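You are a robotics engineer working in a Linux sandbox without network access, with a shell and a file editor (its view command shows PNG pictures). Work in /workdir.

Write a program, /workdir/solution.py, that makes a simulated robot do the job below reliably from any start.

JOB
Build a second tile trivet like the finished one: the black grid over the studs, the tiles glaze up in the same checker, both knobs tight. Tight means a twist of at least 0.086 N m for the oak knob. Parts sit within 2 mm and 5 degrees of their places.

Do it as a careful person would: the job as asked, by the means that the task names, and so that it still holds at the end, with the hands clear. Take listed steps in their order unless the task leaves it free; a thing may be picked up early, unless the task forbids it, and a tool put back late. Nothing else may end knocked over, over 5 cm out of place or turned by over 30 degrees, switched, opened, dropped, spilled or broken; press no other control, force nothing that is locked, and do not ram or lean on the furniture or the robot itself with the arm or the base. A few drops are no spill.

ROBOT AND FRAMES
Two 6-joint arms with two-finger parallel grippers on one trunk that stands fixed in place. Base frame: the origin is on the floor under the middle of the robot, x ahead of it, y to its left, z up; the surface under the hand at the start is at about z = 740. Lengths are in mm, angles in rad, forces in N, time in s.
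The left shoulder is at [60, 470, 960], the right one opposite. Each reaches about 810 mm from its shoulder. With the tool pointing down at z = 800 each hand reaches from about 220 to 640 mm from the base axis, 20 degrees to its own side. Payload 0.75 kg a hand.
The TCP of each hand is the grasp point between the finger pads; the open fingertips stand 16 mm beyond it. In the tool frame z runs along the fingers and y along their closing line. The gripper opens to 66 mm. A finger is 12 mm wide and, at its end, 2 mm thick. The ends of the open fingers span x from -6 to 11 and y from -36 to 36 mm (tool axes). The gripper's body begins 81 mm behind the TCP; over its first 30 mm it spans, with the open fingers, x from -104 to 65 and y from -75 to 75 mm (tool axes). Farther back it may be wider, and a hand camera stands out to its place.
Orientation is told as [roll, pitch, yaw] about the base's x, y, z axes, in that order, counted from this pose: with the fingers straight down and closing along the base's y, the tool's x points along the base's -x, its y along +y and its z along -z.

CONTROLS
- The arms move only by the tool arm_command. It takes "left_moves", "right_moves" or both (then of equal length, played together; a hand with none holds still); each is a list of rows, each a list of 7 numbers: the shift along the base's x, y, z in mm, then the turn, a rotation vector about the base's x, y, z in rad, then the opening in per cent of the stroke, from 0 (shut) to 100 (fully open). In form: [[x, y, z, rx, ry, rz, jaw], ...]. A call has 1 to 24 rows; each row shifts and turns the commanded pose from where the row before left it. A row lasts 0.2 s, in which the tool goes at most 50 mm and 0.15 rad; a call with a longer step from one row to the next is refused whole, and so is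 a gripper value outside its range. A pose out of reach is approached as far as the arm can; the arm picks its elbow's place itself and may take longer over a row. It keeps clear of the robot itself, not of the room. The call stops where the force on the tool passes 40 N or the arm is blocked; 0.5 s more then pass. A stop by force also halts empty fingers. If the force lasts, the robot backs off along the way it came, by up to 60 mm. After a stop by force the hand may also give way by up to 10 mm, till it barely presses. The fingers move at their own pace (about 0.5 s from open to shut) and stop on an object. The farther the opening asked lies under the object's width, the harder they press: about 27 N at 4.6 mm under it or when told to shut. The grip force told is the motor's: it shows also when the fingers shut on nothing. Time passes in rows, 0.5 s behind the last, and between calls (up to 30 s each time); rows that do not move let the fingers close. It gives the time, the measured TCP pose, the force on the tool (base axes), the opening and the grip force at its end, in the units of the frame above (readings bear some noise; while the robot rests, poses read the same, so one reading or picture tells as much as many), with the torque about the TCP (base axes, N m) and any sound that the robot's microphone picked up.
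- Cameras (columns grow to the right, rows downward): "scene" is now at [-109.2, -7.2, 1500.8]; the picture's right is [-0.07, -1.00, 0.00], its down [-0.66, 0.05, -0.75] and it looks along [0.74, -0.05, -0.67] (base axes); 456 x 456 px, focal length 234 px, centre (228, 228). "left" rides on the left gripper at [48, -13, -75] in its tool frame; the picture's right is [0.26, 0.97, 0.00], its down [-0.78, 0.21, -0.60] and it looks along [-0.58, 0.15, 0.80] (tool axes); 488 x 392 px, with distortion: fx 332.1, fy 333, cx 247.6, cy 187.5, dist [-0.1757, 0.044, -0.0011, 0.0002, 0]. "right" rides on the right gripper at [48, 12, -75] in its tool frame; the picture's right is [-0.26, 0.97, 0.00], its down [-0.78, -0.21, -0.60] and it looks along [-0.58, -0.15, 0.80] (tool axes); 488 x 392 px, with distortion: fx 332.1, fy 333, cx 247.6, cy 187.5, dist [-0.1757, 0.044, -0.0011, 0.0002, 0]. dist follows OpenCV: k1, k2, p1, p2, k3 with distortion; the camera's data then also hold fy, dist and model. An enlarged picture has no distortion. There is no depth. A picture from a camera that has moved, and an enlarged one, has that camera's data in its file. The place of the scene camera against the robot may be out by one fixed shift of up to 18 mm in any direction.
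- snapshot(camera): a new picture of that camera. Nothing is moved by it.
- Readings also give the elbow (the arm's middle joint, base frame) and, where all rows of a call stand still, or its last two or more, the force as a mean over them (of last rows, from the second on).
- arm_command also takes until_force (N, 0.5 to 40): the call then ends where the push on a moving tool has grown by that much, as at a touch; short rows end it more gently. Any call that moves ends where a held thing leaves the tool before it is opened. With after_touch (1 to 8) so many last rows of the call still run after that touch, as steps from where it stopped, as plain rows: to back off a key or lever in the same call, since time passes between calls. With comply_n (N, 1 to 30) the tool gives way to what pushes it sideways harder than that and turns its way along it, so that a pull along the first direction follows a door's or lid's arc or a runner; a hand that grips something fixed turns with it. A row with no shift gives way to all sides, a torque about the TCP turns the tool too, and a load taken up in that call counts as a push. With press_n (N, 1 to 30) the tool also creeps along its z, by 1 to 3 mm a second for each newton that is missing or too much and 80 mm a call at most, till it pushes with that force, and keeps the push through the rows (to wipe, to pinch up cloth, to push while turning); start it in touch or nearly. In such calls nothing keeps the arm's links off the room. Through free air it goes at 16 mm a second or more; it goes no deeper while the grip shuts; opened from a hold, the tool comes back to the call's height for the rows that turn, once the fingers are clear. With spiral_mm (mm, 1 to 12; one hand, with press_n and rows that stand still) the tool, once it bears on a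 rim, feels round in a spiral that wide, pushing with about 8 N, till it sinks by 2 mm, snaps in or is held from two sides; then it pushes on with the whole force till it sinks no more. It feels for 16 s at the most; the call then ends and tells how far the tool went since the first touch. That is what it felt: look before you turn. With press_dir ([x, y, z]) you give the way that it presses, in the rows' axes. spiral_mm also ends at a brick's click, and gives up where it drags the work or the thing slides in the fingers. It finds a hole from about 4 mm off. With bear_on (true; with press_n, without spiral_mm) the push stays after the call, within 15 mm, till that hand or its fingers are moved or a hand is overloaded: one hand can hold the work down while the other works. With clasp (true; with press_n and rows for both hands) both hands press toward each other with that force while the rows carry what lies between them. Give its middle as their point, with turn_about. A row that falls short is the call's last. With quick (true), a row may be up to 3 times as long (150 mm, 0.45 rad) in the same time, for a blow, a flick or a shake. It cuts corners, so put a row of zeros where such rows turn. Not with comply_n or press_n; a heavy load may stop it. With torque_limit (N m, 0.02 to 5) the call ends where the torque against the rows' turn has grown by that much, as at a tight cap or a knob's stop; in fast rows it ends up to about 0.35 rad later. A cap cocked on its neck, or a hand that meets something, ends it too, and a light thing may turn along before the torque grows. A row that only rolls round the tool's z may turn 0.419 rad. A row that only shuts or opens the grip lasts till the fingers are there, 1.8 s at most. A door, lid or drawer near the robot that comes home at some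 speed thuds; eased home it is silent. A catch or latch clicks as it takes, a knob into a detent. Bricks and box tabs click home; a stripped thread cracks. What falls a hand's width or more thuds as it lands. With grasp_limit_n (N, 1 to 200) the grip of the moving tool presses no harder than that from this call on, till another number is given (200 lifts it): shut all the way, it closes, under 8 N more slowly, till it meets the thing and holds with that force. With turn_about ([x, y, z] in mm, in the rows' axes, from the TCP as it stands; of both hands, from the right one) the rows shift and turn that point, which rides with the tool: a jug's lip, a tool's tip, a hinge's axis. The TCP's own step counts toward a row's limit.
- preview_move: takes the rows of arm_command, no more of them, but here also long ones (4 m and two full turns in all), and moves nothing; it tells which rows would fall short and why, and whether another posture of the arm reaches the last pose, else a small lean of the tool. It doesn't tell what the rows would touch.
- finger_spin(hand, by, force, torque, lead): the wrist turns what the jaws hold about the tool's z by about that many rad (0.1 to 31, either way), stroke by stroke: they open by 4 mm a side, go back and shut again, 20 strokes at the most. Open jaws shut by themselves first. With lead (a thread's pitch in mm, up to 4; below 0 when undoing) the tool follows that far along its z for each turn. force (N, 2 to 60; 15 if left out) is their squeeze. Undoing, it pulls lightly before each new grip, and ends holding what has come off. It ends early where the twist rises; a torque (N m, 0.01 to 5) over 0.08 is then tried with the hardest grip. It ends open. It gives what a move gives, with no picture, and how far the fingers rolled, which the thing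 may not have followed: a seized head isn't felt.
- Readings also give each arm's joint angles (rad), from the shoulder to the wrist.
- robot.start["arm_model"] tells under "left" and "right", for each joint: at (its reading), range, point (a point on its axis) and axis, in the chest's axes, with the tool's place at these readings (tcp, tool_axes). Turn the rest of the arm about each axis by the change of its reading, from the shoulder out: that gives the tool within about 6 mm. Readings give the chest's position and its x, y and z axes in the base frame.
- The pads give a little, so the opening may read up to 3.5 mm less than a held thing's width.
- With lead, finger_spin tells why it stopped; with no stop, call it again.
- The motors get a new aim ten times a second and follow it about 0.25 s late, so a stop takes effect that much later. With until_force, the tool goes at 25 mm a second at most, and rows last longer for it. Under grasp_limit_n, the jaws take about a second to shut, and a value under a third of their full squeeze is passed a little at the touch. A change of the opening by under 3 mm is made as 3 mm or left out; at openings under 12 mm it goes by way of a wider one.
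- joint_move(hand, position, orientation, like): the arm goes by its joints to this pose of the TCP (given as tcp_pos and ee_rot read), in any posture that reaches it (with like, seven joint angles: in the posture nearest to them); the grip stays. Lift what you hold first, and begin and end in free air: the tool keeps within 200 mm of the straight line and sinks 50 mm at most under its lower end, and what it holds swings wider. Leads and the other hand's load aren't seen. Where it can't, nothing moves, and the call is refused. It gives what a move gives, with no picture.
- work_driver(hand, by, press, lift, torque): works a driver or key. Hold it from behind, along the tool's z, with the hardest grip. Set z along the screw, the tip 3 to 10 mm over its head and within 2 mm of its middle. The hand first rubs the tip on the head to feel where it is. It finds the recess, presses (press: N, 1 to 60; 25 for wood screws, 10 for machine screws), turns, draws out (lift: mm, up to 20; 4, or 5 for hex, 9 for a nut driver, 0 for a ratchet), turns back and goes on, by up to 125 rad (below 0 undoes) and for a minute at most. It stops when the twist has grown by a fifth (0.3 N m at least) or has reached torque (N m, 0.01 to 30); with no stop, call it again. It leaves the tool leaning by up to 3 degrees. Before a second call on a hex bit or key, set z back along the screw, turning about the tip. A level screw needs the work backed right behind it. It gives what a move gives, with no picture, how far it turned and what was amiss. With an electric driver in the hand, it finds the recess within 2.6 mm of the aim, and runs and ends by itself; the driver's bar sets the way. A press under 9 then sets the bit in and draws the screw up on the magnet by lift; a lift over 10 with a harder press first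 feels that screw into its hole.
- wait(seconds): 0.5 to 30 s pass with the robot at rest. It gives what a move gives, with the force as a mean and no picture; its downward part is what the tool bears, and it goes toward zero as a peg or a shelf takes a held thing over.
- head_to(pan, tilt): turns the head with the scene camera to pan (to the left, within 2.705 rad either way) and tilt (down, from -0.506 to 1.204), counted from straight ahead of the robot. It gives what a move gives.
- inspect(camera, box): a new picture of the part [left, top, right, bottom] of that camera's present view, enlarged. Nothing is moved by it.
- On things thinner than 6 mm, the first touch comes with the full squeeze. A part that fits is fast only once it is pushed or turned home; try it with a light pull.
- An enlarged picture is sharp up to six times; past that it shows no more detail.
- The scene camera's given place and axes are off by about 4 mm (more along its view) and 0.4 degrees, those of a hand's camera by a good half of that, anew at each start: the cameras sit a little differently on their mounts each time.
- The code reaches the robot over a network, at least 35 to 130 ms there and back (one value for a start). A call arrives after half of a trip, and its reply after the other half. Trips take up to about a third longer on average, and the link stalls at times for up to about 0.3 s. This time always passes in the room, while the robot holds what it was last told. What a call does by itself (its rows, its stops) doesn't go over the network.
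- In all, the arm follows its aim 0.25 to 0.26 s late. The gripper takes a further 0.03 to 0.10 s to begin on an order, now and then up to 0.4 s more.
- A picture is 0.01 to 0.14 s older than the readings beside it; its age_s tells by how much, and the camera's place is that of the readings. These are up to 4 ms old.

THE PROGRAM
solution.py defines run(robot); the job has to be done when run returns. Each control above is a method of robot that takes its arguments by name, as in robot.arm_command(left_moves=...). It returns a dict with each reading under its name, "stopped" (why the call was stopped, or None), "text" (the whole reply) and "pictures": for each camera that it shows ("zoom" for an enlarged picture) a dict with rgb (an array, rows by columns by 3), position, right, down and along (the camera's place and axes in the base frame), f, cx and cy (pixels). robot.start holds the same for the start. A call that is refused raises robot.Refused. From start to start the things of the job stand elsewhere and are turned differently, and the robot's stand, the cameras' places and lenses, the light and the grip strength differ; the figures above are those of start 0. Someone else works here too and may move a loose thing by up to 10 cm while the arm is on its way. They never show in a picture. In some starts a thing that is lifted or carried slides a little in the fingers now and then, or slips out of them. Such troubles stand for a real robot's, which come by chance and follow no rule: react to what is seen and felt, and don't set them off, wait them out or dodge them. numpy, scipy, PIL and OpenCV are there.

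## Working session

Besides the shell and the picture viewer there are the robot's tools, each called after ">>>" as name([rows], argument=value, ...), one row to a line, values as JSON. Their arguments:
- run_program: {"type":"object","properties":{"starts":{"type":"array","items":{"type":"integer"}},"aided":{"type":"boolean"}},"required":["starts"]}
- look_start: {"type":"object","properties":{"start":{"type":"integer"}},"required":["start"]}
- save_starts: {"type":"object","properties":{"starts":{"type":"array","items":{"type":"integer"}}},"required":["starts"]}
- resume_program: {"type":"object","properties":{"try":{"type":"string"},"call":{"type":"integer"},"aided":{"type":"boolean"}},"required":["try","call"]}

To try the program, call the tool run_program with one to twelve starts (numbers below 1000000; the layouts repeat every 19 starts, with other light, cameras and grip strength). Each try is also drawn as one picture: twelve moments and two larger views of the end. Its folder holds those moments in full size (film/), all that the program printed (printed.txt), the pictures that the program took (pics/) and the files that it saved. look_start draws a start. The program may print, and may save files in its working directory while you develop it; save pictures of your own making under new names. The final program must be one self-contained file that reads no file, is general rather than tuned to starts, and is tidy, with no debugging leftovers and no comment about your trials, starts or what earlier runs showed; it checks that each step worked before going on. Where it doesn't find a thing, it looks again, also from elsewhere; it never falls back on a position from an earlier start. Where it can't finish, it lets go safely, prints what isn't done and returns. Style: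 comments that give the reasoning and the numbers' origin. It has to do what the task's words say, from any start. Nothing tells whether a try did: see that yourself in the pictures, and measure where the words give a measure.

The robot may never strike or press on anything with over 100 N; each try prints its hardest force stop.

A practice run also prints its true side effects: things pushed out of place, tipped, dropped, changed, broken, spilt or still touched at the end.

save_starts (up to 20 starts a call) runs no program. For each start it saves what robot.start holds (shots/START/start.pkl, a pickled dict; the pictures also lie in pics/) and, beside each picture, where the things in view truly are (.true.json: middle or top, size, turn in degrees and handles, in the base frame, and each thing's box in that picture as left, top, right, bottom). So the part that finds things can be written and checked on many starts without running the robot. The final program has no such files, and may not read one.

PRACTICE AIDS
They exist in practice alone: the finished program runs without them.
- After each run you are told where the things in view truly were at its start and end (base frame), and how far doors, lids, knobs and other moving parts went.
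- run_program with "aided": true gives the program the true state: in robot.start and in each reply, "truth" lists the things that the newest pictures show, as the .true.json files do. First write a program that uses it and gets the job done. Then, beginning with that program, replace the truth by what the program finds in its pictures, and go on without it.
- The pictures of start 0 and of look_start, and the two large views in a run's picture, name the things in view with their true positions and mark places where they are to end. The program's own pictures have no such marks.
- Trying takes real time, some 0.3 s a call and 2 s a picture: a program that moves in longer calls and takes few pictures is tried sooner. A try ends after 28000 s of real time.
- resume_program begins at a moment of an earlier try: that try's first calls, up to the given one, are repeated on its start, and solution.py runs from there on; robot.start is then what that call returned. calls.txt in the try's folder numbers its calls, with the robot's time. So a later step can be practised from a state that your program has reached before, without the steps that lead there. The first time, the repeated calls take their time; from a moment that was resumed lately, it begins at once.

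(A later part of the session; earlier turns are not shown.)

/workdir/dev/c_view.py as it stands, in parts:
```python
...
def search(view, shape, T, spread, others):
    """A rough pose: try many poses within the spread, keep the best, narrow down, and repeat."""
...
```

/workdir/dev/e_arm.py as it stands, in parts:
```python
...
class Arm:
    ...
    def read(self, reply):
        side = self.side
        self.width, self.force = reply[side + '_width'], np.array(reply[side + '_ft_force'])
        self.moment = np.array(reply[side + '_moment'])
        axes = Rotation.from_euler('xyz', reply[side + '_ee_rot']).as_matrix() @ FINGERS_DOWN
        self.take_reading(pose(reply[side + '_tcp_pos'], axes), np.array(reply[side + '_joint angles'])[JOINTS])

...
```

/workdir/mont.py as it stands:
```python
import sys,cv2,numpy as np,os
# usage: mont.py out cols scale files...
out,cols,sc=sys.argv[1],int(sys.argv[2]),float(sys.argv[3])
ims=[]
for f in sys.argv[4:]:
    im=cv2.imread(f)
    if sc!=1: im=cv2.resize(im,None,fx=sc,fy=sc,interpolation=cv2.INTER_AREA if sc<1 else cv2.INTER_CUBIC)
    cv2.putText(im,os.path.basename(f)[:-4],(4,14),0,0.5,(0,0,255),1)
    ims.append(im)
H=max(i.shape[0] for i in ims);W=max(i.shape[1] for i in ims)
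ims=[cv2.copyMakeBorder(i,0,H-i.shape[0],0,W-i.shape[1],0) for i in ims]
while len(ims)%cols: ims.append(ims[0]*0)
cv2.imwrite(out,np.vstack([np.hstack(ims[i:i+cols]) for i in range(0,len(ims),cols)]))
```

View /workdir/v/ends.png

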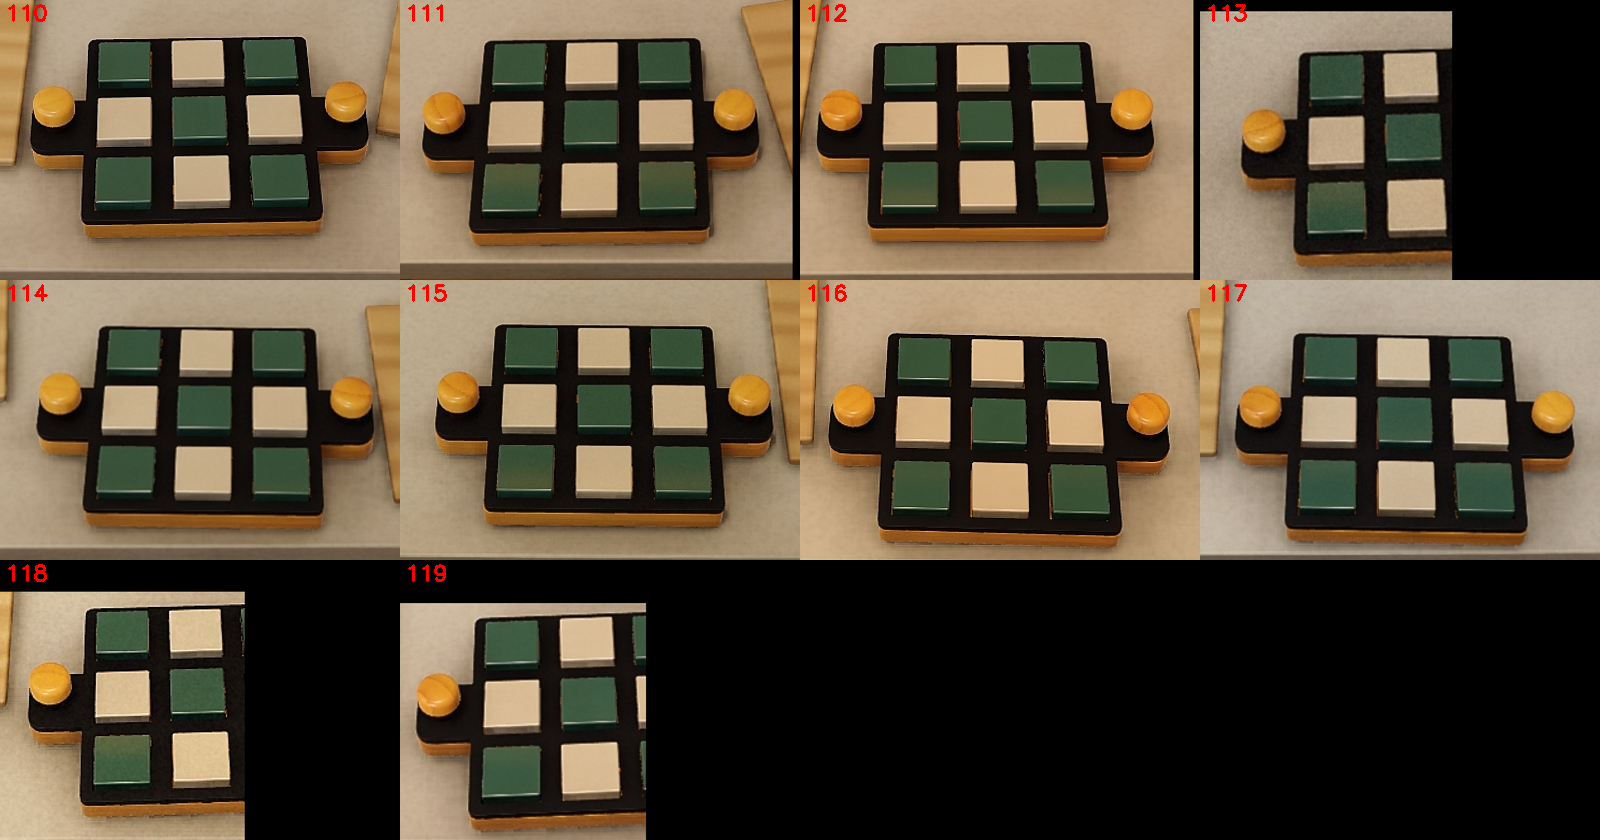

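```bash
cd /workdir && python mont.py v/ends2.png 3 0.8 $(for s in 113 118 119; do ls runs/048_start$s/pics/*_zoom.png | tail -1; done) ; ls runs/048_start113/pics/*_zoom.png | tail -3; python - <<'EOF'
import re,glob
for s in range(110,120):
    L=[l.split()[-1] for l in open(f'runs/048_start{s}/calls.txt')]
    t=''.join({'wait':'w','arm_command':'a'}.get(x,'.') for x in L)
    print(s,[len(m.group(0))//4 for m in re.finditer(r'(awww){2,}',t)])
EOF
grep -n -i "twist" runs/047_start100/log.txt | head -40 | cut -c1-160; cat dev/z_log.py | grep -n -i "twist"
```

```text
runs/048_start113/pics/743_zoom.png
runs/048_start113/pics/744_zoom.png
runs/048_start113/pics/745_zoom.png
110 [3, 7]
111 [2, 4]
112 [2, 4]
113 [2, 4]
114 [3, 6]
115 [2, 3]
116 [3, 4]
117 [3, 4]
118 [2, 2]
119 [2, 2]
364: 388   716     twist: 0.017 last 0.067 tilt 0.7
370: 398   736     twist: 0.067 last 0.093 tilt 0.1
376: 407   754     twist: 0.053 last 0.052 tilt 0.4
381: 414   770     twist: 0.092 last 0.077 tilt 0.4
386: 421   785     twist: 0.074 last 0.073 tilt 0.4
391: 428   802     twist: 0.020 last 0.017 tilt 0.4
396: 435   818     twist: 0.053 last 0.068 tilt 0.3
402: 444   836     twist: 0.047 last 0.042 tilt 0.3
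407: 451   852     twist: 0.068 last 0.090 tilt 0.4
412: 458   868     twist: 0.066 last 0.047 tilt 0.3
417: 465   884     twist: 0.055 last 0.071 tilt 0.4
422: 472   900     twist: 0.009 last 0.002 tilt 0.4
429: 480   912     twist: 0.032 last 0.043 tilt 0.2
431: 484   916     twist: 0.154 last 0.111 tilt 0.3
433: 488   920     twist: 0.278 last 0.233 tilt 0.2
475: 527   975     twist: 0.005 last 0.028 tilt 0.8
480: 535   994     twist: 0.001 last 0.008 tilt 0.9
486: 545  1014     twist: 0.041 last 0.078 tilt 0.1
491: 552  1032     twist: -0.018 last -0.036 tilt 0.4
496: 559  1048     twist: 0.018 last -0.032 tilt 0.5
501: 566  1065     twist: 0.028 last 0.018 tilt 0.3
506: 573  1082     twist: -0.001 last -0.004 tilt 0.2
512: 582  1101     twist: 0.044 last 0.035 tilt 0.4
517: 589  1119     twist: 0.059 last 0.066 tilt 0.3
522: 596  1136     twist: -0.010 last -0.023 tilt 0.6
527: 603  1154     twist: -0.043 last -0.048 tilt 0.6
534: 611  1169     twist: 0.071 last 0.010 tilt 0.5
536: 615  1172     twist: 0.130 last 0.080 tilt 0.3
538: 619  1176     twist: 0.225 last 0.204 tilt 0.4
56:    T0 = inv(camera.pose) @ s.pose; c0 = np.trace(s.belief.cov); f0 = s.fit(view, camera, others)[2] if doubts else 1; ok = _see(s, view, camera, others, needed, doubts); T = inv(camera.pose) @ s.pose; d = twist_between(T0, T)
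69:    m = twist_between(T @ pose(FINGERTIP), a.pose @ pose(FINGERTIP)); return f"miss{m[:3].round(1)} {np.degrees(m[3:]).round(1)} F{a.force.round(0)}"
96:wrap_method(Arm, 'twist', None, lambda s, r: f'{r:.3f} last {-s.moment @ s.reading[:3, 2]:.3f} tilt {180-np.degrees(tilt_of(s.pose)):.1f}')
```

View /workdir/v/ends2.png

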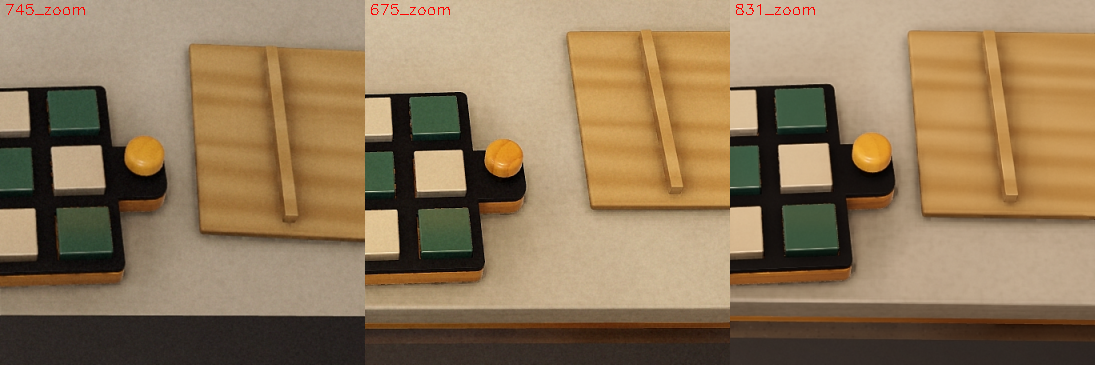

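```bash
cd /workdir && python - <<'EOF'
import re,glob,numpy as np
rows=[]
for f in sorted(glob.glob('runs/04[3-7]_start*/log.txt')):
    L=open(f).read().splitlines()
    seq=[]
    for l in L:
        m=re.search(r'twist: (-?[\d.]+) last',l)
        if m: seq.append((int(l.split()[0]),float(m.group(1))))
    # split into knobs by gaps
    groups=[];cur=[]
    for c,t in seq:
        if cur and c-cur[-1][0]>22: groups.append(cur);cur=[]
        cur.append((c,t))
    if cur: groups.append(cur)
    for g in groups:
        k=len(g)-1
        while k>0 and g[k][0]-g[k-1][0]<=4: k-=1
        free=[t for c,t in g[:k]]; fin=[t for c,t in g[k:]]
        if free:
            rows.append((f[5:18],np.mean(free),np.max(free),fin))
for r in rows: print(r[0],'free mean %.3f max %.3f'%r[1:3],'final',np.round(r[3],2), 'margin %.3f'%(max(r[3][-1],0)-r[1]))
EOF
```

```text
043_start55/l free mean 0.038 max 0.084 final [0.07 0.25] margin 0.216
043_start55/l free mean 0.021 max 0.053 final [0.06 0.21 0.19 0.23] margin 0.206
043_start58/l free mean -0.001 max -0.001 final [-0.01] margin 0.001
043_start58/l free mean 0.025 max 0.074 final [0.04 0.21 0.19 0.29] margin 0.266
043_start58/l free mean 0.022 max 0.100 final [0.11 0.25] margin 0.224
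043_start59/l free mean 0.012 max 0.064 final [0.06 0.26] margin 0.252
043_start59/l free mean 0.032 max 0.130 final [0.12 0.19 0.33] margin 0.298
043_start66/l free mean 0.020 max 0.105 final [0.12 0.25] margin 0.234
043_start66/l free mean 0.059 max 0.098 final [0.08 0.16 0.16 0.21 0.25] margin 0.195
043_start70/l free mean 0.017 max 0.099 final [0.2  0.23] margin 0.213
043_start70/l free mean 0.057 max 0.084 final [0.05 0.1  0.12 0.21 0.17 0.19 0.19 0.25] margin 0.196
044_start25/l free mean 0.055 max 0.102 final [0.07 0.21 0.28] margin 0.230
044_start25/l free mean -0.009 max 0.075 final [0.04 0.21 0.22 0.21 0.33] margin 0.338
044_start47/l free mean 0.003 max 0.092 final [0.13 0.26] margin 0.254
044_start57/l free mean 0.015 max 0.044 final [0.07 0.2  0.32] margin 0.306
044_start66/l free mean 0.012 max 0.096 final [0.05 0.28] margin 0.266
044_start66/l free mean 0.009 max 0.055 final [0.09 0.18 0.27] margin 0.262
044_start68/l free mean 0.058 max 0.107 final [0.12 0.16 0.23] margin 0.176
044_start68/l free mean 0.043 max 0.100 final [0.23] margin 0.188
044_start72/l free mean 0.063 max 0.188 final [0.12 0.2  0.23] margin 0.165
044_start75/l free mean 0.027 max 0.100 final [0.04 0.3 ] margin 0.273
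044_start75/l free mean 0.051 max 0.098 final [0.06 0.22 0.21 0.24] margin 0.194
046_start72/l free mean 0.028 max 0.090 final [0.04 0.2  0.21 0.22 0.16 0.23] margin 0.201
047_start100/ free mean 0.052 max 0.092 final [0.03 0.15 0.28] margin 0.226
047_start100/ free mean 0.011 max 0.059 final [0.07 0.13 0.22] margin 0.214
047_start101/ free mean 0.039 max 0.109 final [0.09 0.25] margin 0.209
047_start101/ free mean -0.016 max 0.034 final [0.03 0.24] margin 0.255
047_start102/ free mean 0.011 max 0.100 final [0.09 0.29] margin 0.278
047_start102/ free mean 0.009 max 0.057 final [0.05 0.16 0.2  0.23] margin 0.223
047_start103/ free mean 0.049 max 0.083 final [0.06 0.22] margin 0.175
047_start104/ free mean 0.033 max 0.112 final [0.06 0.22] margin 0.190
047_start104/ free mean 0.021 max 0.095 final [0.03 0.22 0.23] margin 0.212
047_start105/ free mean 0.023 max 0.103 final [0.12 0.27] margin 0.246
047_start105/ free mean 0.022 max 0.050 final [0.11 0.2  0.2  0.22 0.18 0.27] margin 0.252
047_start106/ free mean 0.001 max 0.034 final [0.08 0.19 0.22 0.23] margin 0.225
047_start106/ free mean 0.017 max 0.092 final [0.12 0.25] margin 0.231
047_start107/ free mean 0.029 max 0.069 final [0.1  0.16 0.24] margin 0.206
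047_start107/ free mean 0.005 max 0.032 final [0.05 0.25] margin 0.242
047_start108/ free mean -0.001 max 0.116 final [0.14 0.28] margin 0.286
047_start108/ free mean 0.027 max 0.070 final [0.08 0.16 0.18 0.24] margin 0.218
```

```bash
cd /workdir && cp solution.py final_048.py && cp -r dev dev_bak_1935 && md5sum solution.py runs/048_start110/solution.py
```

```text
c4651a94e162af33495a39a50ad403a4  solution.py
c4651a94e162af33495a39a50ad403a4  runs/048_start110/solution.py
```

>>> run_program(starts=[120,121,122,123,124,125,126,127,128,129], aided=false)

```text
start 120: the program ran to its end; ended at 1299 s after 707 calls; force stops 0; side effects: none; picture: runs/049_start120/film.png
truly, at the start (base frame, mm): bare oak plinth middle [427.0, 39.0, 758.0], turned 147.0 degrees; black tile grid middle [416.0, -273.0, 764.0], turned -94.0 degrees; green tile middle [376.0, 379.0, 756.0], turned -94.0 degrees; cream tile middle [376.0, 231.0, 756.0], turned -89.0 degrees; green tile middle [376.0, 305.0, 756.0], turned -87.0 degrees; cream tile middle [450.0, 231.0, 756.0], turned -86.0 degrees; green tile middle [450.0, 379.0, 756.0], turned -91.0 degrees; cream tile middle [450.0, 305.0, 756.0], turned -93.0 degrees; green tile middle [524.0, 305.0, 756.0], turned -90.0 degrees; cream tile middle [574.0, 242.0, 753.0], turned -21.0 degrees; green tile middle [524.0, 379.0, 756.0], turned -88.0 degrees; oak knob middle [296.0, -434.0, 756.0], turned -91.0 degrees; oak knob middle [400.0, -465.0, 756.0], turned 80.0 degrees; tile board middle [450.0, 305.0, 744.0], turned -90.0 degrees; grid board middle [416.0, -273.0, 750.0], turned -94.0 degrees; blue t-shirt middle [647.0, 605.0, 784.0], its own corners (two of the hem, then the upper outer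 ends) [[759.0, 608.0, 743.0], [645.0, 605.0, 741.0], [747.0, 676.0, 741.0], [723.0, 545.0, 741.0]], the middle of its top edge [524.0, 636.0, 743.0], 12% lying open
truly, at the end (base frame, mm): bare oak plinth middle [361.0, 14.0, 758.0], turned 91.0 degrees; black tile grid middle [361.0, 14.0, 762.0], turned 91.0 degrees; green tile middle [419.0, -42.0, 766.0], turned 91.0 degrees; cream tile middle [306.0, 13.0, 766.0], turned -89.0 degrees; green tile middle [417.0, 71.0, 766.0], turned 91.0 degrees; cream tile middle [418.0, 14.0, 766.0], turned 91.0 degrees; green tile middle [305.0, 68.0, 766.0], turned 1.0 degrees; cream tile middle [361.0, 69.0, 766.0], turned 91.0 degrees; green tile middle [306.0, -43.0, 766.0], turned -89.0 degrees; cream tile middle [362.0, -43.0, 766.0], turned -90.0 degrees; green tile middle [362.0, 13.0, 766.0], turned -179.0 degrees; oak knob middle [362.0, -93.0, 781.0], turned -79.0 degrees; oak knob middle [360.0, 121.0, 781.0], turned -172.0 degrees; tile board middle [450.0, 305.0, 744.0], turned -90.0 degrees; grid board middle [416.0, -273.0, 750.0], turned -94.0 degrees
Starting over from a new look: a tile does not lie flat in its pocket
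Starting over from a new look: a part is not where it was
Starting over from a new look: a tile does not lie flat in its pocket

start 121: the program ran to its end; ended at 1216 s after 620 calls; force stops 0; side effects: none; picture: runs/049_start121/film.png
truly, at the start (base frame, mm): bare oak plinth middle [457.0, 83.0, 758.0], turned -173.0 degrees; black tile grid middle [396.0, -237.0, 764.0], turned -87.0 degrees; green tile middle [338.0, 423.0, 756.0], turned 169.0 degrees; cream tile middle [328.0, 275.0, 753.0], turned -13.0 degrees; green tile middle [360.0, 343.0, 756.0], turned 1.0 degrees; cream tile middle [447.0, 284.0, 756.0], turned -84.0 degrees; green tile middle [443.0, 432.0, 756.0], turned -89.0 degrees; cream tile middle [435.0, 352.0, 756.0], turned 51.0 degrees; green tile middle [519.0, 360.0, 756.0], turned -88.0 degrees; cream tile middle [544.0, 298.0, 756.0], turned 22.0 degrees; green tile middle [517.0, 434.0, 756.0], turned -86.0 degrees; oak knob middle [329.0, -372.0, 765.0], turned -87.0 degrees; oak knob middle [459.0, -403.0, 756.0], turned 90.0 degrees; tile board middle [445.0, 358.0, 744.0], turned -88.0 degrees; grid board middle [396.0, -237.0, 750.0], turned -87.0 degrees
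truly, at the end (base frame, mm): bare oak plinth middle [363.0, 54.0, 758.0], turned 93.0 degrees; black tile grid middle [363.0, 53.0, 762.0], turned 93.0 degrees; green tile middle [422.0, 0.0, 766.0], turned -177.0 degrees; cream tile middle [366.0, -2.0, 766.0], turned 93.0 degrees; green tile middle [310.0, -5.0, 766.0], turned -87.0 degrees; cream tile middle [361.0, 110.0, 766.0], turned -87.0 degrees; green tile middle [416.0, 112.0, 766.0], turned -177.0 degrees; cream tile middle [308.0, 51.0, 766.0], turned -87.0 degrees; green tile middle [364.0, 53.0, 766.0], turned -177.0 degrees; cream tile middle [419.0, 56.0, 766.0], turned 3.0 degrees; green tile middle [305.0, 106.0, 766.0], turned -87.0 degrees; oak knob middle [368.0, -53.0, 781.0], turned -21.0 degrees; oak knob middle [358.0, 160.0, 781.0], turned 161.0 degrees; tile board middle [445.0, 358.0, 744.0], turned -88.0 degrees; grid board middle [396.0, -237.0, 750.0], turned -87.0 degrees
Starting over from a new look: the left arm stopped: stopped in row 20 (left hand): the held thing left the tool; the commanded pose is now the measured one

start 122: the program ran to its end; ended at 1115 s after 654 calls; force stops 0; side effects: none; picture: runs/049_start122/film.png
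truly, at the start (base frame, mm): bare oak plinth middle [446.0, 63.0, 758.0], turned 9.0 degrees; black tile grid middle [421.0, -251.0, 764.0], turned -89.0 degrees; green tile middle [369.0, 407.0, 756.0], turned 117.0 degrees; cream tile middle [381.0, 264.0, 756.0], turned -107.0 degrees; green tile middle [403.0, 337.0, 756.0], turned -78.0 degrees; cream tile middle [488.0, 276.0, 756.0], turned -77.0 degrees; green tile middle [464.0, 422.0, 756.0], turned -82.0 degrees; cream tile middle [476.0, 349.0, 756.0], turned -84.0 degrees; green tile middle [549.0, 361.0, 756.0], turned -81.0 degrees; cream tile middle [561.0, 288.0, 756.0], turned -83.0 degrees; green tile middle [537.0, 434.0, 756.0], turned -79.0 degrees; oak knob middle [296.0, -416.0, 756.0], turned -67.0 degrees; oak knob middle [466.0, -414.0, 756.0], turned 169.0 degrees; tile board middle [476.0, 349.0, 744.0], turned -81.0 degrees; grid board middle [421.0, -251.0, 750.0], turned -89.0 degrees
truly, at the end (base frame, mm): bare oak plinth middle [357.0, 38.0, 758.0], turned -89.0 degrees; black tile grid middle [357.0, 38.0, 762.0], turned 91.0 degrees; green tile middle [302.0, -18.0, 766.0], turned -179.0 degrees; cream tile middle [413.0, 38.0, 766.0], turned -89.0 degrees; green tile middle [412.0, 94.0, 766.0], turned 91.0 degrees; cream tile middle [301.0, 38.0, 766.0], turned 91.0 degrees; green tile middle [300.0, 93.0, 766.0], turned -89.0 degrees; cream tile middle [356.0, 95.0, 766.0], turned -89.0 degrees; green tile middle [414.0, -17.0, 766.0], turned -90.0 degrees; cream tile middle [358.0, -18.0, 766.0], turned -89.0 degrees; green tile middle [357.0, 39.0, 766.0], turned 1.0 degrees; oak knob middle [358.0, -69.0, 781.0], turned 0.0 degrees; oak knob middle [356.0, 145.0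, 781.0], turned -177.0 degrees; tile board middle [476.0, 349.0, 744.0], turned -81.0 degrees; grid board middle [421.0, -251.0, 750.0], turned -89.0 degrees
Starting over from a new look: the fingertips are too low on a tile
Starting over from a new look: a tile does not lie flat in its pocket

start 123: the program ran to its end; ended at 3086 s after 1291 calls; force stops 2, the hardest at 50 N; side effects: none; picture: runs/049_start123/film.png
truly, at the start (base frame, mm): bare oak plinth middle [484.0, 72.0, 758.0], turned -86.0 degrees; black tile grid middle [386.0, -225.0, 764.0], turned -89.0 degrees; green tile middle [386.0, 435.0, 756.0], turned -98.0 degrees; cream tile middle [375.0, 288.0, 756.0], turned -93.0 degrees; green tile middle [381.0, 362.0, 756.0], turned -91.0 degrees; cream tile middle [449.0, 282.0, 756.0], turned -90.0 degrees; green tile middle [460.0, 430.0, 756.0], turned -95.0 degrees; cream tile middle [455.0, 356.0, 756.0], turned -97.0 degrees; green tile middle [528.0, 350.0, 756.0], turned -94.0 degrees; cream tile middle [592.0, 299.0, 747.0], turned -98.0 degrees; green tile middle [534.0, 424.0, 756.0], turned -92.0 degrees; oak knob middle [316.0, -359.0, 765.0], turned -89.0 degrees; oak knob middle [444.0, -422.0, 756.0], turned -172.0 degrees; tile board middle [455.0, 356.0, 744.0], turned -94.0 degrees; grid board middle [386.0, -225.0, 750.0], turned -89.0 degrees
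truly, at the end (base frame, mm): bare oak plinth middle [455.0, 242.0, 758.0], turned -116.0 degrees; black tile grid middle [455.0, 241.0, 762.0], turned 64.0 degrees; green tile middle [480.0, 167.0, 766.0], turned 64.0 degrees; cream tile middle [479.0, 292.0, 766.0], turned -116.0 degrees; green tile middle [429.0, 316.0, 766.0], turned -116.0 degrees; cream tile middle [430.0, 191.0, 766.0], turned 64.0 degrees; green tile middle [530.0, 267.0, 766.0], turned -116.0 degrees; cream tile middle [505.0, 216.0, 766.0], turned 153.0 degrees; green tile middle [379.0, 216.0, 766.0], turned 154.0 degrees; cream tile middle [404.0, 266.0, 766.0], turned 64.0 degrees; green tile middle [454.0, 241.0, 766.0], turned -117.0 degrees; oak knob middle [316.0, -359.0, 765.0], turned -89.0 degrees; oak knob middle [444.0, -422.0, 756.0], turned -172.0 degrees; tile board middle [503.0, 474.0, 744.0], turned -93.0 degrees; grid board middle [386.0, -225.0, 750.0], turned -89.0 degrees
tool passed its limit at 41 N (the readings are from after the stop); the commanded pose is now the measured one
Starting over from a new look: the left arm stopped: stopped in row 3 (left hand): the force on the tool passed its limit at 50 N (the readings are from after the stop); the commanded pose is now the measured one
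Starting over from a new look: a tile does not lie flat in its pocket
Starting over from a new look: the fingers did not get hold of the part
Starting over from a new look: a tile does not lie flat in its pocket
Starting over from a new look: a part is not where it was
Starting over from a new look: a tile does not lie flat in its pocket
Starting over from a new look: a tile does not lie flat in its pocket
Starting over from a new look: a tile does not lie flat in its pocket
Starting over from a new look: no tile for a free pocket is in view and in reach
Starting over from a new look: a tile does not lie flat in its pocket
Starting over from a new look: a tile does not lie flat in its pocket
Starting over from a new look: a tile does not lie flat in its pocket
Starting over from a new look: the fingers did not get hold of the part
Starting over from a new look: a part is out of reach
Starting over from a new look: a part is out of reach
Starting over from a new look: a part is out of reach
Starting over from a new look: a part is out of reach
Starting over from a new look: a part is out of reach
Starting over from a new look: a part is out of reach
Starting over from a new look: a part is out of reach
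Starting over from a new look: a part is out of reach
Starting over from a new look: a part is out of reach
Starting over from a new look: a part is out of reach
Starting over from a new look: a part is out of reach
Starting over from a new look: a part is out of reach
Starting over from a new look: a part is out of reach
Starting over from a new look: a part is out of reach
Starting over from a new look: a part is out of reach
Starting over from a new look: a part is out of reach
Starting over from a new look: a part is out of reach
Starting over from a new look: a part is out of reach
Starting over from a new look: a part is out of reach
Starting over from a new look: a part is out of reach
Starting over from a new look: a part is out of reach
Starting over from a new look: a part is out of reach
Starting over from a new look: a part is out of reach
Starting over from a new look: a part is out of reach
Not done: 2 of the knobs not tight

start 124: the program ran to its end; ended at 1174 s after 638 calls; force stops 0; side effects: none; picture: runs/049_start124/film.png
truly, at the start (base frame, mm): bare oak plinth middle [470.0, 74.0, 758.0], turned -2.0 degrees; black tile grid middle [416.0, -195.0, 764.0], turned -87.0 degrees; green tile middle [388.0, 436.0, 756.0], turned -100.0 degrees; cream tile middle [329.0, 298.0, 754.0], turned -82.0 degrees; green tile middle [381.0, 363.0, 756.0], turned -93.0 degrees; cream tile middle [447.0, 281.0, 756.0], turned -92.0 degrees; green tile middle [462.0, 429.0, 756.0], turned -97.0 degrees; cream tile middle [454.0, 355.0, 756.0], turned -99.0 degrees; green tile middle [528.0, 347.0, 756.0], turned -96.0 degrees; cream tile middle [561.0, 271.0, 755.0], turned 66.0 degrees; green tile middle [535.0, 421.0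, 756.0], turned -94.0 degrees; oak knob middle [350.0, -330.0, 765.0], turned -87.0 degrees; oak knob middle [333.0, -422.0, 756.0], turned 35.0 degrees; tile board middle [454.0, 355.0, 744.0], turned -96.0 degrees; grid board middle [416.0, -195.0, 750.0], turned -87.0 degrees
truly, at the end (base frame, mm): bare oak plinth middle [358.0, 82.0, 758.0], turned -89.0 degrees; black tile grid middle [358.0, 82.0, 762.0], turned 92.0 degrees; green tile middle [416.0, 28.0, 766.0], turned 1.0 degrees; cream tile middle [415.0, 84.0, 766.0], turned -178.0 degrees; green tile middle [304.0, 25.0, 766.0], turned -178.0 degrees; cream tile middle [356.0, 138.0, 766.0], turned -88.0 degrees; green tile middle [301.0, 136.0, 766.0], turned -88.0 degrees; cream tile middle [303.0, 81.0, 766.0], turned -88.0 degrees; green tile middle [359.0, 82.0, 766.0], turned -178.0 degrees; cream tile middle [360.0, 26.0, 766.0], turned 1.0 degrees; green tile middle [412.0, 140.0, 766.0], turned -88.0 degrees; oak knob middle [356.0, 189.0, 781.0], turned 98.0 degrees; oak knob middle [361.0, -25.0, 781.0], turned 101.0 degrees; tile board middle [454.0, 355.0, 744.0], turned -96.0 degrees; grid board middle [416.0, -195.0, 750.0], turned -87.0 degrees
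Starting over from a new look: a part is not where it was

start 125: the program ran to its end; ended at 2957 s after 1006 calls; force stops 0; side effects: none; picture: runs/049_start125/film.png
truly, at the start (base frame, mm): bare oak plinth middle [450.0, 77.0, 758.0], turned -93.0 degrees; black tile grid middle [408.0, -225.0, 764.0], turned -95.0 degrees; green tile middle [399.0, 441.0, 756.0], turned -100.0 degrees; cream tile middle [384.0, 294.0, 756.0], turned -95.0 degrees; green tile middle [391.0, 368.0, 756.0], turned -93.0 degrees; cream tile middle [458.0, 287.0, 756.0], turned -92.0 degrees; green tile middle [472.0, 434.0, 756.0], turned -97.0 degrees; cream tile middle [465.0, 360.0, 756.0], turned -99.0 degrees; green tile middle [539.0, 353.0, 756.0], turned -96.0 degrees; cream tile middle [531.0, 279.0, 756.0], turned -98.0 degrees; green tile middle [546.0, 427.0, 756.0], turned -94.0 degrees; oak knob middle [324.0, -351.0, 765.0], turned -95.0 degrees; oak knob middle [473.0, -412.0, 756.0], turned 170.0 degrees; grid board middle [408.0, -225.0, 750.0], turned -95.0 degrees; tile board middle [465.0, 360.0, 744.0], turned -96.0 degrees
truly, at the end (base frame, mm): bare oak plinth middle [348.0, 77.0, 758.0], turned -89.0 degrees; black tile grid middle [349.0, 76.0, 762.0], turned 91.0 degrees; green tile middle [407.0, 20.0, 766.0], turned 91.0 degrees; cream tile middle [406.0, 77.0, 766.0], turned -179.0 degrees; green tile middle [294.0, 19.0, 766.0], turned 91.0 degrees; cream tile middle [348.0, 132.0, 766.0], turned -89.0 degrees; green tile middle [291.0, 131.0, 766.0], turned -179.0 degrees; cream tile middle [293.0, 75.0, 766.0], turned -179.0 degrees; green tile middle [349.0, 76.0, 766.0], turned 91.0 degrees; cream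 tile middle [405.0, 79.0, 780.0], turned 45.0 degrees; green tile middle [404.0, 134.0, 766.0], turned -89.0 degrees; oak knob middle [324.0, -351.0, 765.0], turned -95.0 degrees; oak knob middle [473.0, -412.0, 756.0], turned 170.0 degrees; tile board middle [465.0, 360.0, 744.0], turned -96.0 degrees; grid board middle [408.0, -225.0, 750.0], turned -95.0 degrees
k: the left arm stopped: stopped in row 7 (left hand): the held thing left the tool; the commanded pose is now the measured one
Starting over from a new look: the left arm stopped: stopped in row 5 (left hand): the held thing left the tool; the commanded pose is now the measured one
Starting over from a new look: the left arm stopped: stopped in row 15 (left hand): the held thing left the tool; the commanded pose is now the measured one
Starting over from a new look: a tile does not lie flat in its pocket
Starting over from a new look: no tile for a free pocket is in view and in reach
Starting over from a new look: the hand has come down on something
Starting over from a new look: no tile for a free pocket is in view and in reach
Starting over from a new look: no tile for a free pocket is in view and in reach
Starting over from a new look: no tile for a free pocket is in view and in reach
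Starting over from a new look: no tile for a free pocket is in view and in reach
Starting over from a new look: no tile for a free pocket is in view and in reach
Starting over from a new look: no tile for a free pocket is in view and in reach
Starting over from a new look: no tile for a free pocket is in view and in reach
Starting over from a new look: no tile for a free pocket is in view and in reach
Starting over from a new look: no tile for a free pocket is in view and in reach
Starting over from a new look: no tile for a free pocket is in view and in reach
Starting over from a new look: no tile for a free pocket is in view and in reach
Starting over from a new look: no tile for a free pocket is in view and in reach
Starting over from a new look: no tile for a free pocket is in view and in reach
Starting over from a new look: no tile for a free pocket is in view and in reach
Starting over from a new look: no tile for a free pocket is in view and in reach
Starting over from a new look: no tile for a free pocket is in view and in reach
Starting over from a new look: no tile for a free pocket is in view and in reach
Starting over from a new look: no tile for a free pocket is in view and in reach
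Starting over from a new look: no tile for a free pocket is in view and in reach
Starting over from a new look: no tile for a free pocket is in view and in reach
Starting over from a new look: no tile for a free pocket is in view and in reach
Starting over from a new look: no tile for a free pocket is in view and in reach
Not done: 1 of the tiles not set, 2 of the knobs not tight

start 126: the program ran to its end; ended at 1140 s after 615 calls; force stops 0; side effects: none; picture: runs/049_start126/film.png
truly, at the start (base frame, mm): bare oak plinth middle [488.0, 83.0, 758.0], turned -13.0 degrees; black tile grid middle [446.0, -226.0, 764.0], turned -94.0 degrees; green tile middle [429.0, 437.0, 756.0], turned -99.0 degrees; cream tile middle [415.0, 290.0, 756.0], turned -94.0 degrees; green tile middle [422.0, 363.0, 756.0], turned -92.0 degrees; cream tile middle [489.0, 283.0, 756.0], turned -91.0 degrees; green tile middle [502.0, 430.0, 756.0], turned -96.0 degrees; cream tile middle [496.0, 357.0, 756.0], turned -98.0 degrees; green tile middle [569.0, 350.0, 756.0], turned -95.0 degrees; cream tile middle [563.0, 276.0, 756.0], turned -97.0 degrees; green tile middle [576.0, 424.0, 756.0], turned -93.0 degrees; oak knob middle [363.0, -352.0, 765.0], turned -94.0 degrees; oak knob middle [407.0, -424.0, 756.0], turned 93.0 degrees; grid board middle [446.0, -226.0, 750.0], turned -94.0 degrees; tile board middle [496.0, 357.0, 744.0], turned -95.0 degrees
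truly, at the end (base frame, mm): bare oak plinth middle [387.0, 65.0, 758.0], turned -89.0 degrees; black tile grid middle [387.0, 65.0, 762.0], turned 91.0 degrees; green tile middle [388.0, 65.0, 766.0], turned -89.0 degrees; cream tile middle [386.0, 121.0, 766.0], turned -89.0 degrees; green tile middle [442.0, 122.0, 766.0], turned 91.0 degrees; cream tile middle [443.0, 66.0, 766.0], turned -89.0 degrees; green tile middle [330.0, 119.0, 766.0], turned -89.0 degrees; cream tile middle [332.0, 64.0, 766.0], turned 91.0 degrees; green tile middle [333.0, 8.0, 766.0], turned -89.0 degrees; cream tile middle [389.0, 9.0, 766.0], turned -89.0 degrees; green tile middle [444.0, 10.0, 766.0], turned -89.0 degrees; oak knob middle [389.0, -42.0, 781.0], turned -31.0 degrees; oak knob middle [385.0, 172.0, 781.0], turned 140.0 degrees; tile board middle [496.0, 357.0, 744.0], turned -95.0 degrees; grid board middle [446.0, -226.0, 750.0], turned -94.0 degrees
Starting over from a new look: a part is not where it was

start 127: the program ran to its end; ended at 1080 s after 610 calls; force stops 0; side effects: none; picture: runs/049_start127/film.png
truly, at the start (base frame, mm): bare oak plinth middle [437.0, 59.0, 758.0], turned 166.0 degrees; black tile grid middle [415.0, -240.0, 764.0], turned -90.0 degrees; green tile middle [376.0, 429.0, 756.0], turned -94.0 degrees; cream tile middle [376.0, 281.0, 756.0], turned -89.0 degrees; green tile middle [376.0, 355.0, 756.0], turned -87.0 degrees; cream tile middle [450.0, 281.0, 756.0], turned -86.0 degrees; green tile middle [450.0, 429.0, 756.0], turned -91.0 degrees; cream tile middle [450.0, 355.0, 756.0], turned -93.0 degrees; green tile middle [524.0, 355.0, 756.0], turned -90.0 degrees; cream tile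 middle [524.0, 281.0, 756.0], turned -92.0 degrees; green tile middle [524.0, 429.0, 756.0], turned -88.0 degrees; oak knob middle [342.0, -372.0, 765.0], turned -90.0 degrees; oak knob middle [359.0, -420.0, 756.0], turned 82.0 degrees; tile board middle [450.0, 355.0, 744.0], turned -90.0 degrees; grid board middle [415.0, -240.0, 750.0], turned -90.0 degrees; blue t-shirt middle [648.0, 654.0, 784.0], its own corners (two of the hem, then the upper outer ends) [[759.0, 658.0, 743.0], [645.0, 655.0, 741.0], [748.0, 725.0, 741.0], [723.0, 595.0, 741.0]], the middle of its top edge [525.0, 686.0, 743.0], 12% lying open
truly, at the end (base frame, mm): bare oak plinth middle [349.0, 45.0, 758.0], turned 92.0 degrees; black tile grid middle [349.0, 45.0, 762.0], turned 92.0 degrees; green tile middle [295.0, -13.0, 766.0], turned -178.0 degrees; cream tile middle [406.0, 47.0, 766.0], turned 92.0 degrees; green tile middle [404.0, 103.0, 766.0], turned -178.0 degrees; cream tile middle [348.0, 100.0, 766.0], turned -89.0 degrees; green tile middle [292.0, 99.0, 766.0], turned 92.0 degrees; cream tile middle [294.0, 44.0, 766.0], turned -178.0 degrees; green tile middle [407.0, -9.0, 766.0], turned -88.0 degrees; cream tile middle [351.0, -11.0, 766.0], turned -88.0 degrees; green tile middle [350.0, 45.0, 766.0], turned 2.0 degrees; oak knob middle [352.0, -62.0, 781.0], turned -26.0 degrees; oak knob middle [346.0, 152.0, 781.0], turned -154.0 degrees; tile board middle [450.0, 355.0, 744.0], turned -90.0 degrees; grid board middle [415.0, -240.0, 750.0], turned -90.0 degrees

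start 128: the program ran to its end; ended at 1234 s after 687 calls; force stops 0; side effects: none; picture: runs/049_start128/film.png
truly, at the start (base frame, mm): bare oak plinth middle [438.0, 15.0, 758.0], turned 11.0 degrees; black tile grid middle [415.0, -290.0, 764.0], turned -90.0 degrees; green tile middle [384.0, 396.0, 756.0], turned -103.0 degrees; cream tile middle [362.0, 249.0, 756.0], turned -98.0 degrees; green tile middle [373.0, 322.0, 756.0], turned -96.0 degrees; cream tile middle [435.0, 238.0, 756.0], turned -95.0 degrees; green tile middle [457.0, 384.0, 756.0], turned -100.0 degrees; cream tile middle [446.0, 311.0, 756.0], turned -102.0 degrees; green tile middle [519.0, 300.0, 756.0], turned -99.0 degrees; cream tile middle [554.0, 228.0, 754.0], turned 141.0 degrees; green tile middle [530.0, 373.0, 756.0], turned -97.0 degrees; oak knob middle [298.0, -409.0, 756.0], turned 89.0 degrees; oak knob middle [441.0, -461.0, 756.0], turned -152.0 degrees; tile board middle [446.0, 311.0, 744.0], turned -99.0 degrees; grid board middle [415.0, -290.0, 750.0], turned -90.0 degrees
truly, at the end (base frame, mm): bare oak plinth middle [354.0, -9.0, 758.0], turned 87.0 degrees; black tile grid middle [354.0, -10.0, 762.0], turned 87.0 degrees; green tile middle [296.0, -64.0, 766.0], turned -93.0 degrees; cream tile middle [299.0, -7.0, 766.0], turned 178.0 degrees; green tile middle [407.0, -69.0, 766.0], turned -93.0 degrees; cream tile middle [410.0, -12.0, 766.0], turned -93.0 degrees; green tile middle [413.0, 44.0, 766.0], turned 88.0 degrees; cream tile middle [357.0, 46.0, 766.0], turned 177.0 degrees; green tile middle [355.0, -10.0, 766.0], turned -93.0 degrees; cream tile middle [352.0, -66.0, 766.0], turned 87.0 degrees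; green tile middle [300.0, 49.0, 766.0], turned 178.0 degrees; oak knob middle [359.0, 98.0, 781.0], turned -90.0 degrees; oak knob middle [349.0, -116.0, 781.0], turned 108.0 degrees; grid board middle [415.0, -290.0, 750.0], turned -90.0 degrees; tile board middle [446.0, 311.0, 744.0], turned -99.0 degrees
Starting over from a new look: the right arm stopped: stopped in row 5 (right hand): the held thing left the tool; the commanded pose is now the measured one
Starting over from a new look: the right arm stopped: stopped in row 6 (right hand): the held thing left the tool; the commanded pose is now the measured one

start 129: the program ran to its end; ended at 1113 s after 613 calls; force stops 0; side effects: none; picture: runs/049_start129/film.png
truly, at the start (base frame, mm): bare oak plinth middle [472.0, 26.0, 758.0], turned 0.0 degrees; black tile grid middle [483.0, -294.0, 764.0], turned -102.0 degrees; green tile middle [426.0, 329.0, 756.0], turned -94.0 degrees; cream tile middle [426.0, 181.0, 756.0], turned -89.0 degrees; green tile middle [426.0, 255.0, 756.0], turned -87.0 degrees; cream tile middle [500.0, 181.0, 756.0], turned -86.0 degrees; green tile middle [500.0, 329.0, 756.0], turned -91.0 degrees; cream tile middle [500.0, 255.0, 756.0], turned -93.0 degrees; green tile middle [574.0, 255.0, 756.0], turned -90.0 degrees; cream tile middle [574.0, 181.0, 756.0], turned -92.0 degrees; green tile middle [589.0, 325.0, 756.0], turned 39.0 degrees; oak knob middle [369.0, -524.0, 756.0], turned 155.0 degrees; oak knob middle [526.0, -439.0, 765.0], turned -102.0 degrees; tile board middle [500.0, 255.0, 744.0], turned -90.0 degrees; grid board middle [483.0, -294.0, 750.0], turned -102.0 degrees
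truly, at the end (base frame, mm): bare oak plinth middle [399.0, 7.0, 758.0], turned -87.0 degrees; black tile grid middle [399.0, 7.0, 762.0], turned 93.0 degrees; green tile middle [400.0, 7.0, 766.0], turned -87.0 degrees; cream tile middle [396.0, 63.0, 766.0], turned -87.0 degrees; green tile middle [340.0, 60.0, 766.0], turned 93.0 degrees; cream tile middle [343.0, 4.0, 766.0], turned -177.0 degrees; green tile middle [452.0, 66.0, 766.0], turned -87.0 degrees; cream tile middle [455.0, 10.0, 766.0], turned -87.0 degrees; green tile middle [458.0, -46.0, 766.0], turned -87.0 degrees; cream tile middle [402.0, -49.0, 766.0], turned -177.0 degrees; green tile middle [346.0, -52.0, 766.0], turned 3.0 degrees; oak knob middle [394.0, 114.0, 781.0], turned -50.0 degrees; oak knob middle [404.0, -100.0, 781.0], turned -37.0 degrees; grid board middle [483.0, -294.0, 750.0], turned -102.0 degrees; tile board middle [500.0, 256.0, 744.0], turned -90.0 degrees
```

```bash
cd /workdir && head -8 runs/049_start123/printed.txt | cut -c1-190; echo; head -8 runs/049_start125/printed.txt | cut -c1-190; ls runs/049_start123/film runs/049_start125/film | tr '\n' ' '; ls runs/049_start123/pics | wc -l; ls runs/049_start123/pics | head -30 | tr '\n' ' '; ls runs/049_start125/pics | tail -6
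```

```text
Starting over from a new look: the right arm stopped: stopped in row 8 (right hand): the held thing left the tool; the commanded pose is now the measured one
Starting over from a new look: the plinth or the grid is not where it was
Letting go where the hand is: the left arm does not reach
Starting over from a new look: the left arm stopped: stopped in row 3 (left hand): the force on the tool passed its limit at 41 N (the readings are from after the stop); the commanded pose i
Starting over from a new look: the left arm stopped: stopped in row 3 (left hand): the force on the tool passed its limit at 50 N (the readings are from after the stop); the commanded pose i
Starting over from a new look: a tile does not lie flat in its pocket
Starting over from a new look: the fingers did not get hold of the part
Starting over from a new look: a tile does not lie flat in its pocket

Starting over from a new look: the left arm stopped: stopped in row 19 (left hand): the held thing left the tool; the commanded pose is now the measured one
Starting over from a new look: the left arm stopped: stopped in row 7 (left hand): the held thing left the tool; the commanded pose is now the measured one
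Starting over from a new look: the left arm stopped: stopped in row 5 (left hand): the held thing left the tool; the commanded pose is now the measured one
Starting over from a new look: the left arm stopped: stopped in row 15 (left hand): the held thing left the tool; the commanded pose is now the measured one
Starting over from a new look: a tile does not lie flat in its pocket
Starting over from a new look: no tile for a free pocket is in view and in reach
Starting over from a new look: the hand has come down on something
Starting over from a new look: no tile for a free pocket is in view and in reach
runs/049_start123/film: 00_0s.png 01_85s.png 02_184s.png 03_282s.png 04_441s.png 05_688s.png 06_1088s.png 07_1459s.png 08_1818s.png 09_2128s.png 10_2632s.png 11_3086s.png  runs/049_start125/film: 00_0s.png 01_75s.png 02_138s.png 03_252s.png 04_406s.png 05_636s.png 06_948s.png 07_1195s.png 08_1501s.png 09_1963s.png 10_2438s.png 11_2957s.png 1364
000_left.json 000_left.png 000_right.json 000_right.png 000_scene.json 000_scene.png 002_scene.json 002_scene.png 005_zoom.json 005_zoom.png 006_zoom.json 006_zoom.png 007_zoom.json 007_zoom.png 008_zoom.json 008_zoom.png 009_zoom.json 009_zoom.png 010_zoom.json 010_zoom.png 011_zoom.json 011_zoom.png 012_zoom.json 012_zoom.png 015_left.json 015_left.png 017_left.json 017_left.png 021_left.json 021_left.png 995_left.json
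995_left.png
998_zoom.json
998_zoom.png
999_zoom.json
999_zoom.png
```

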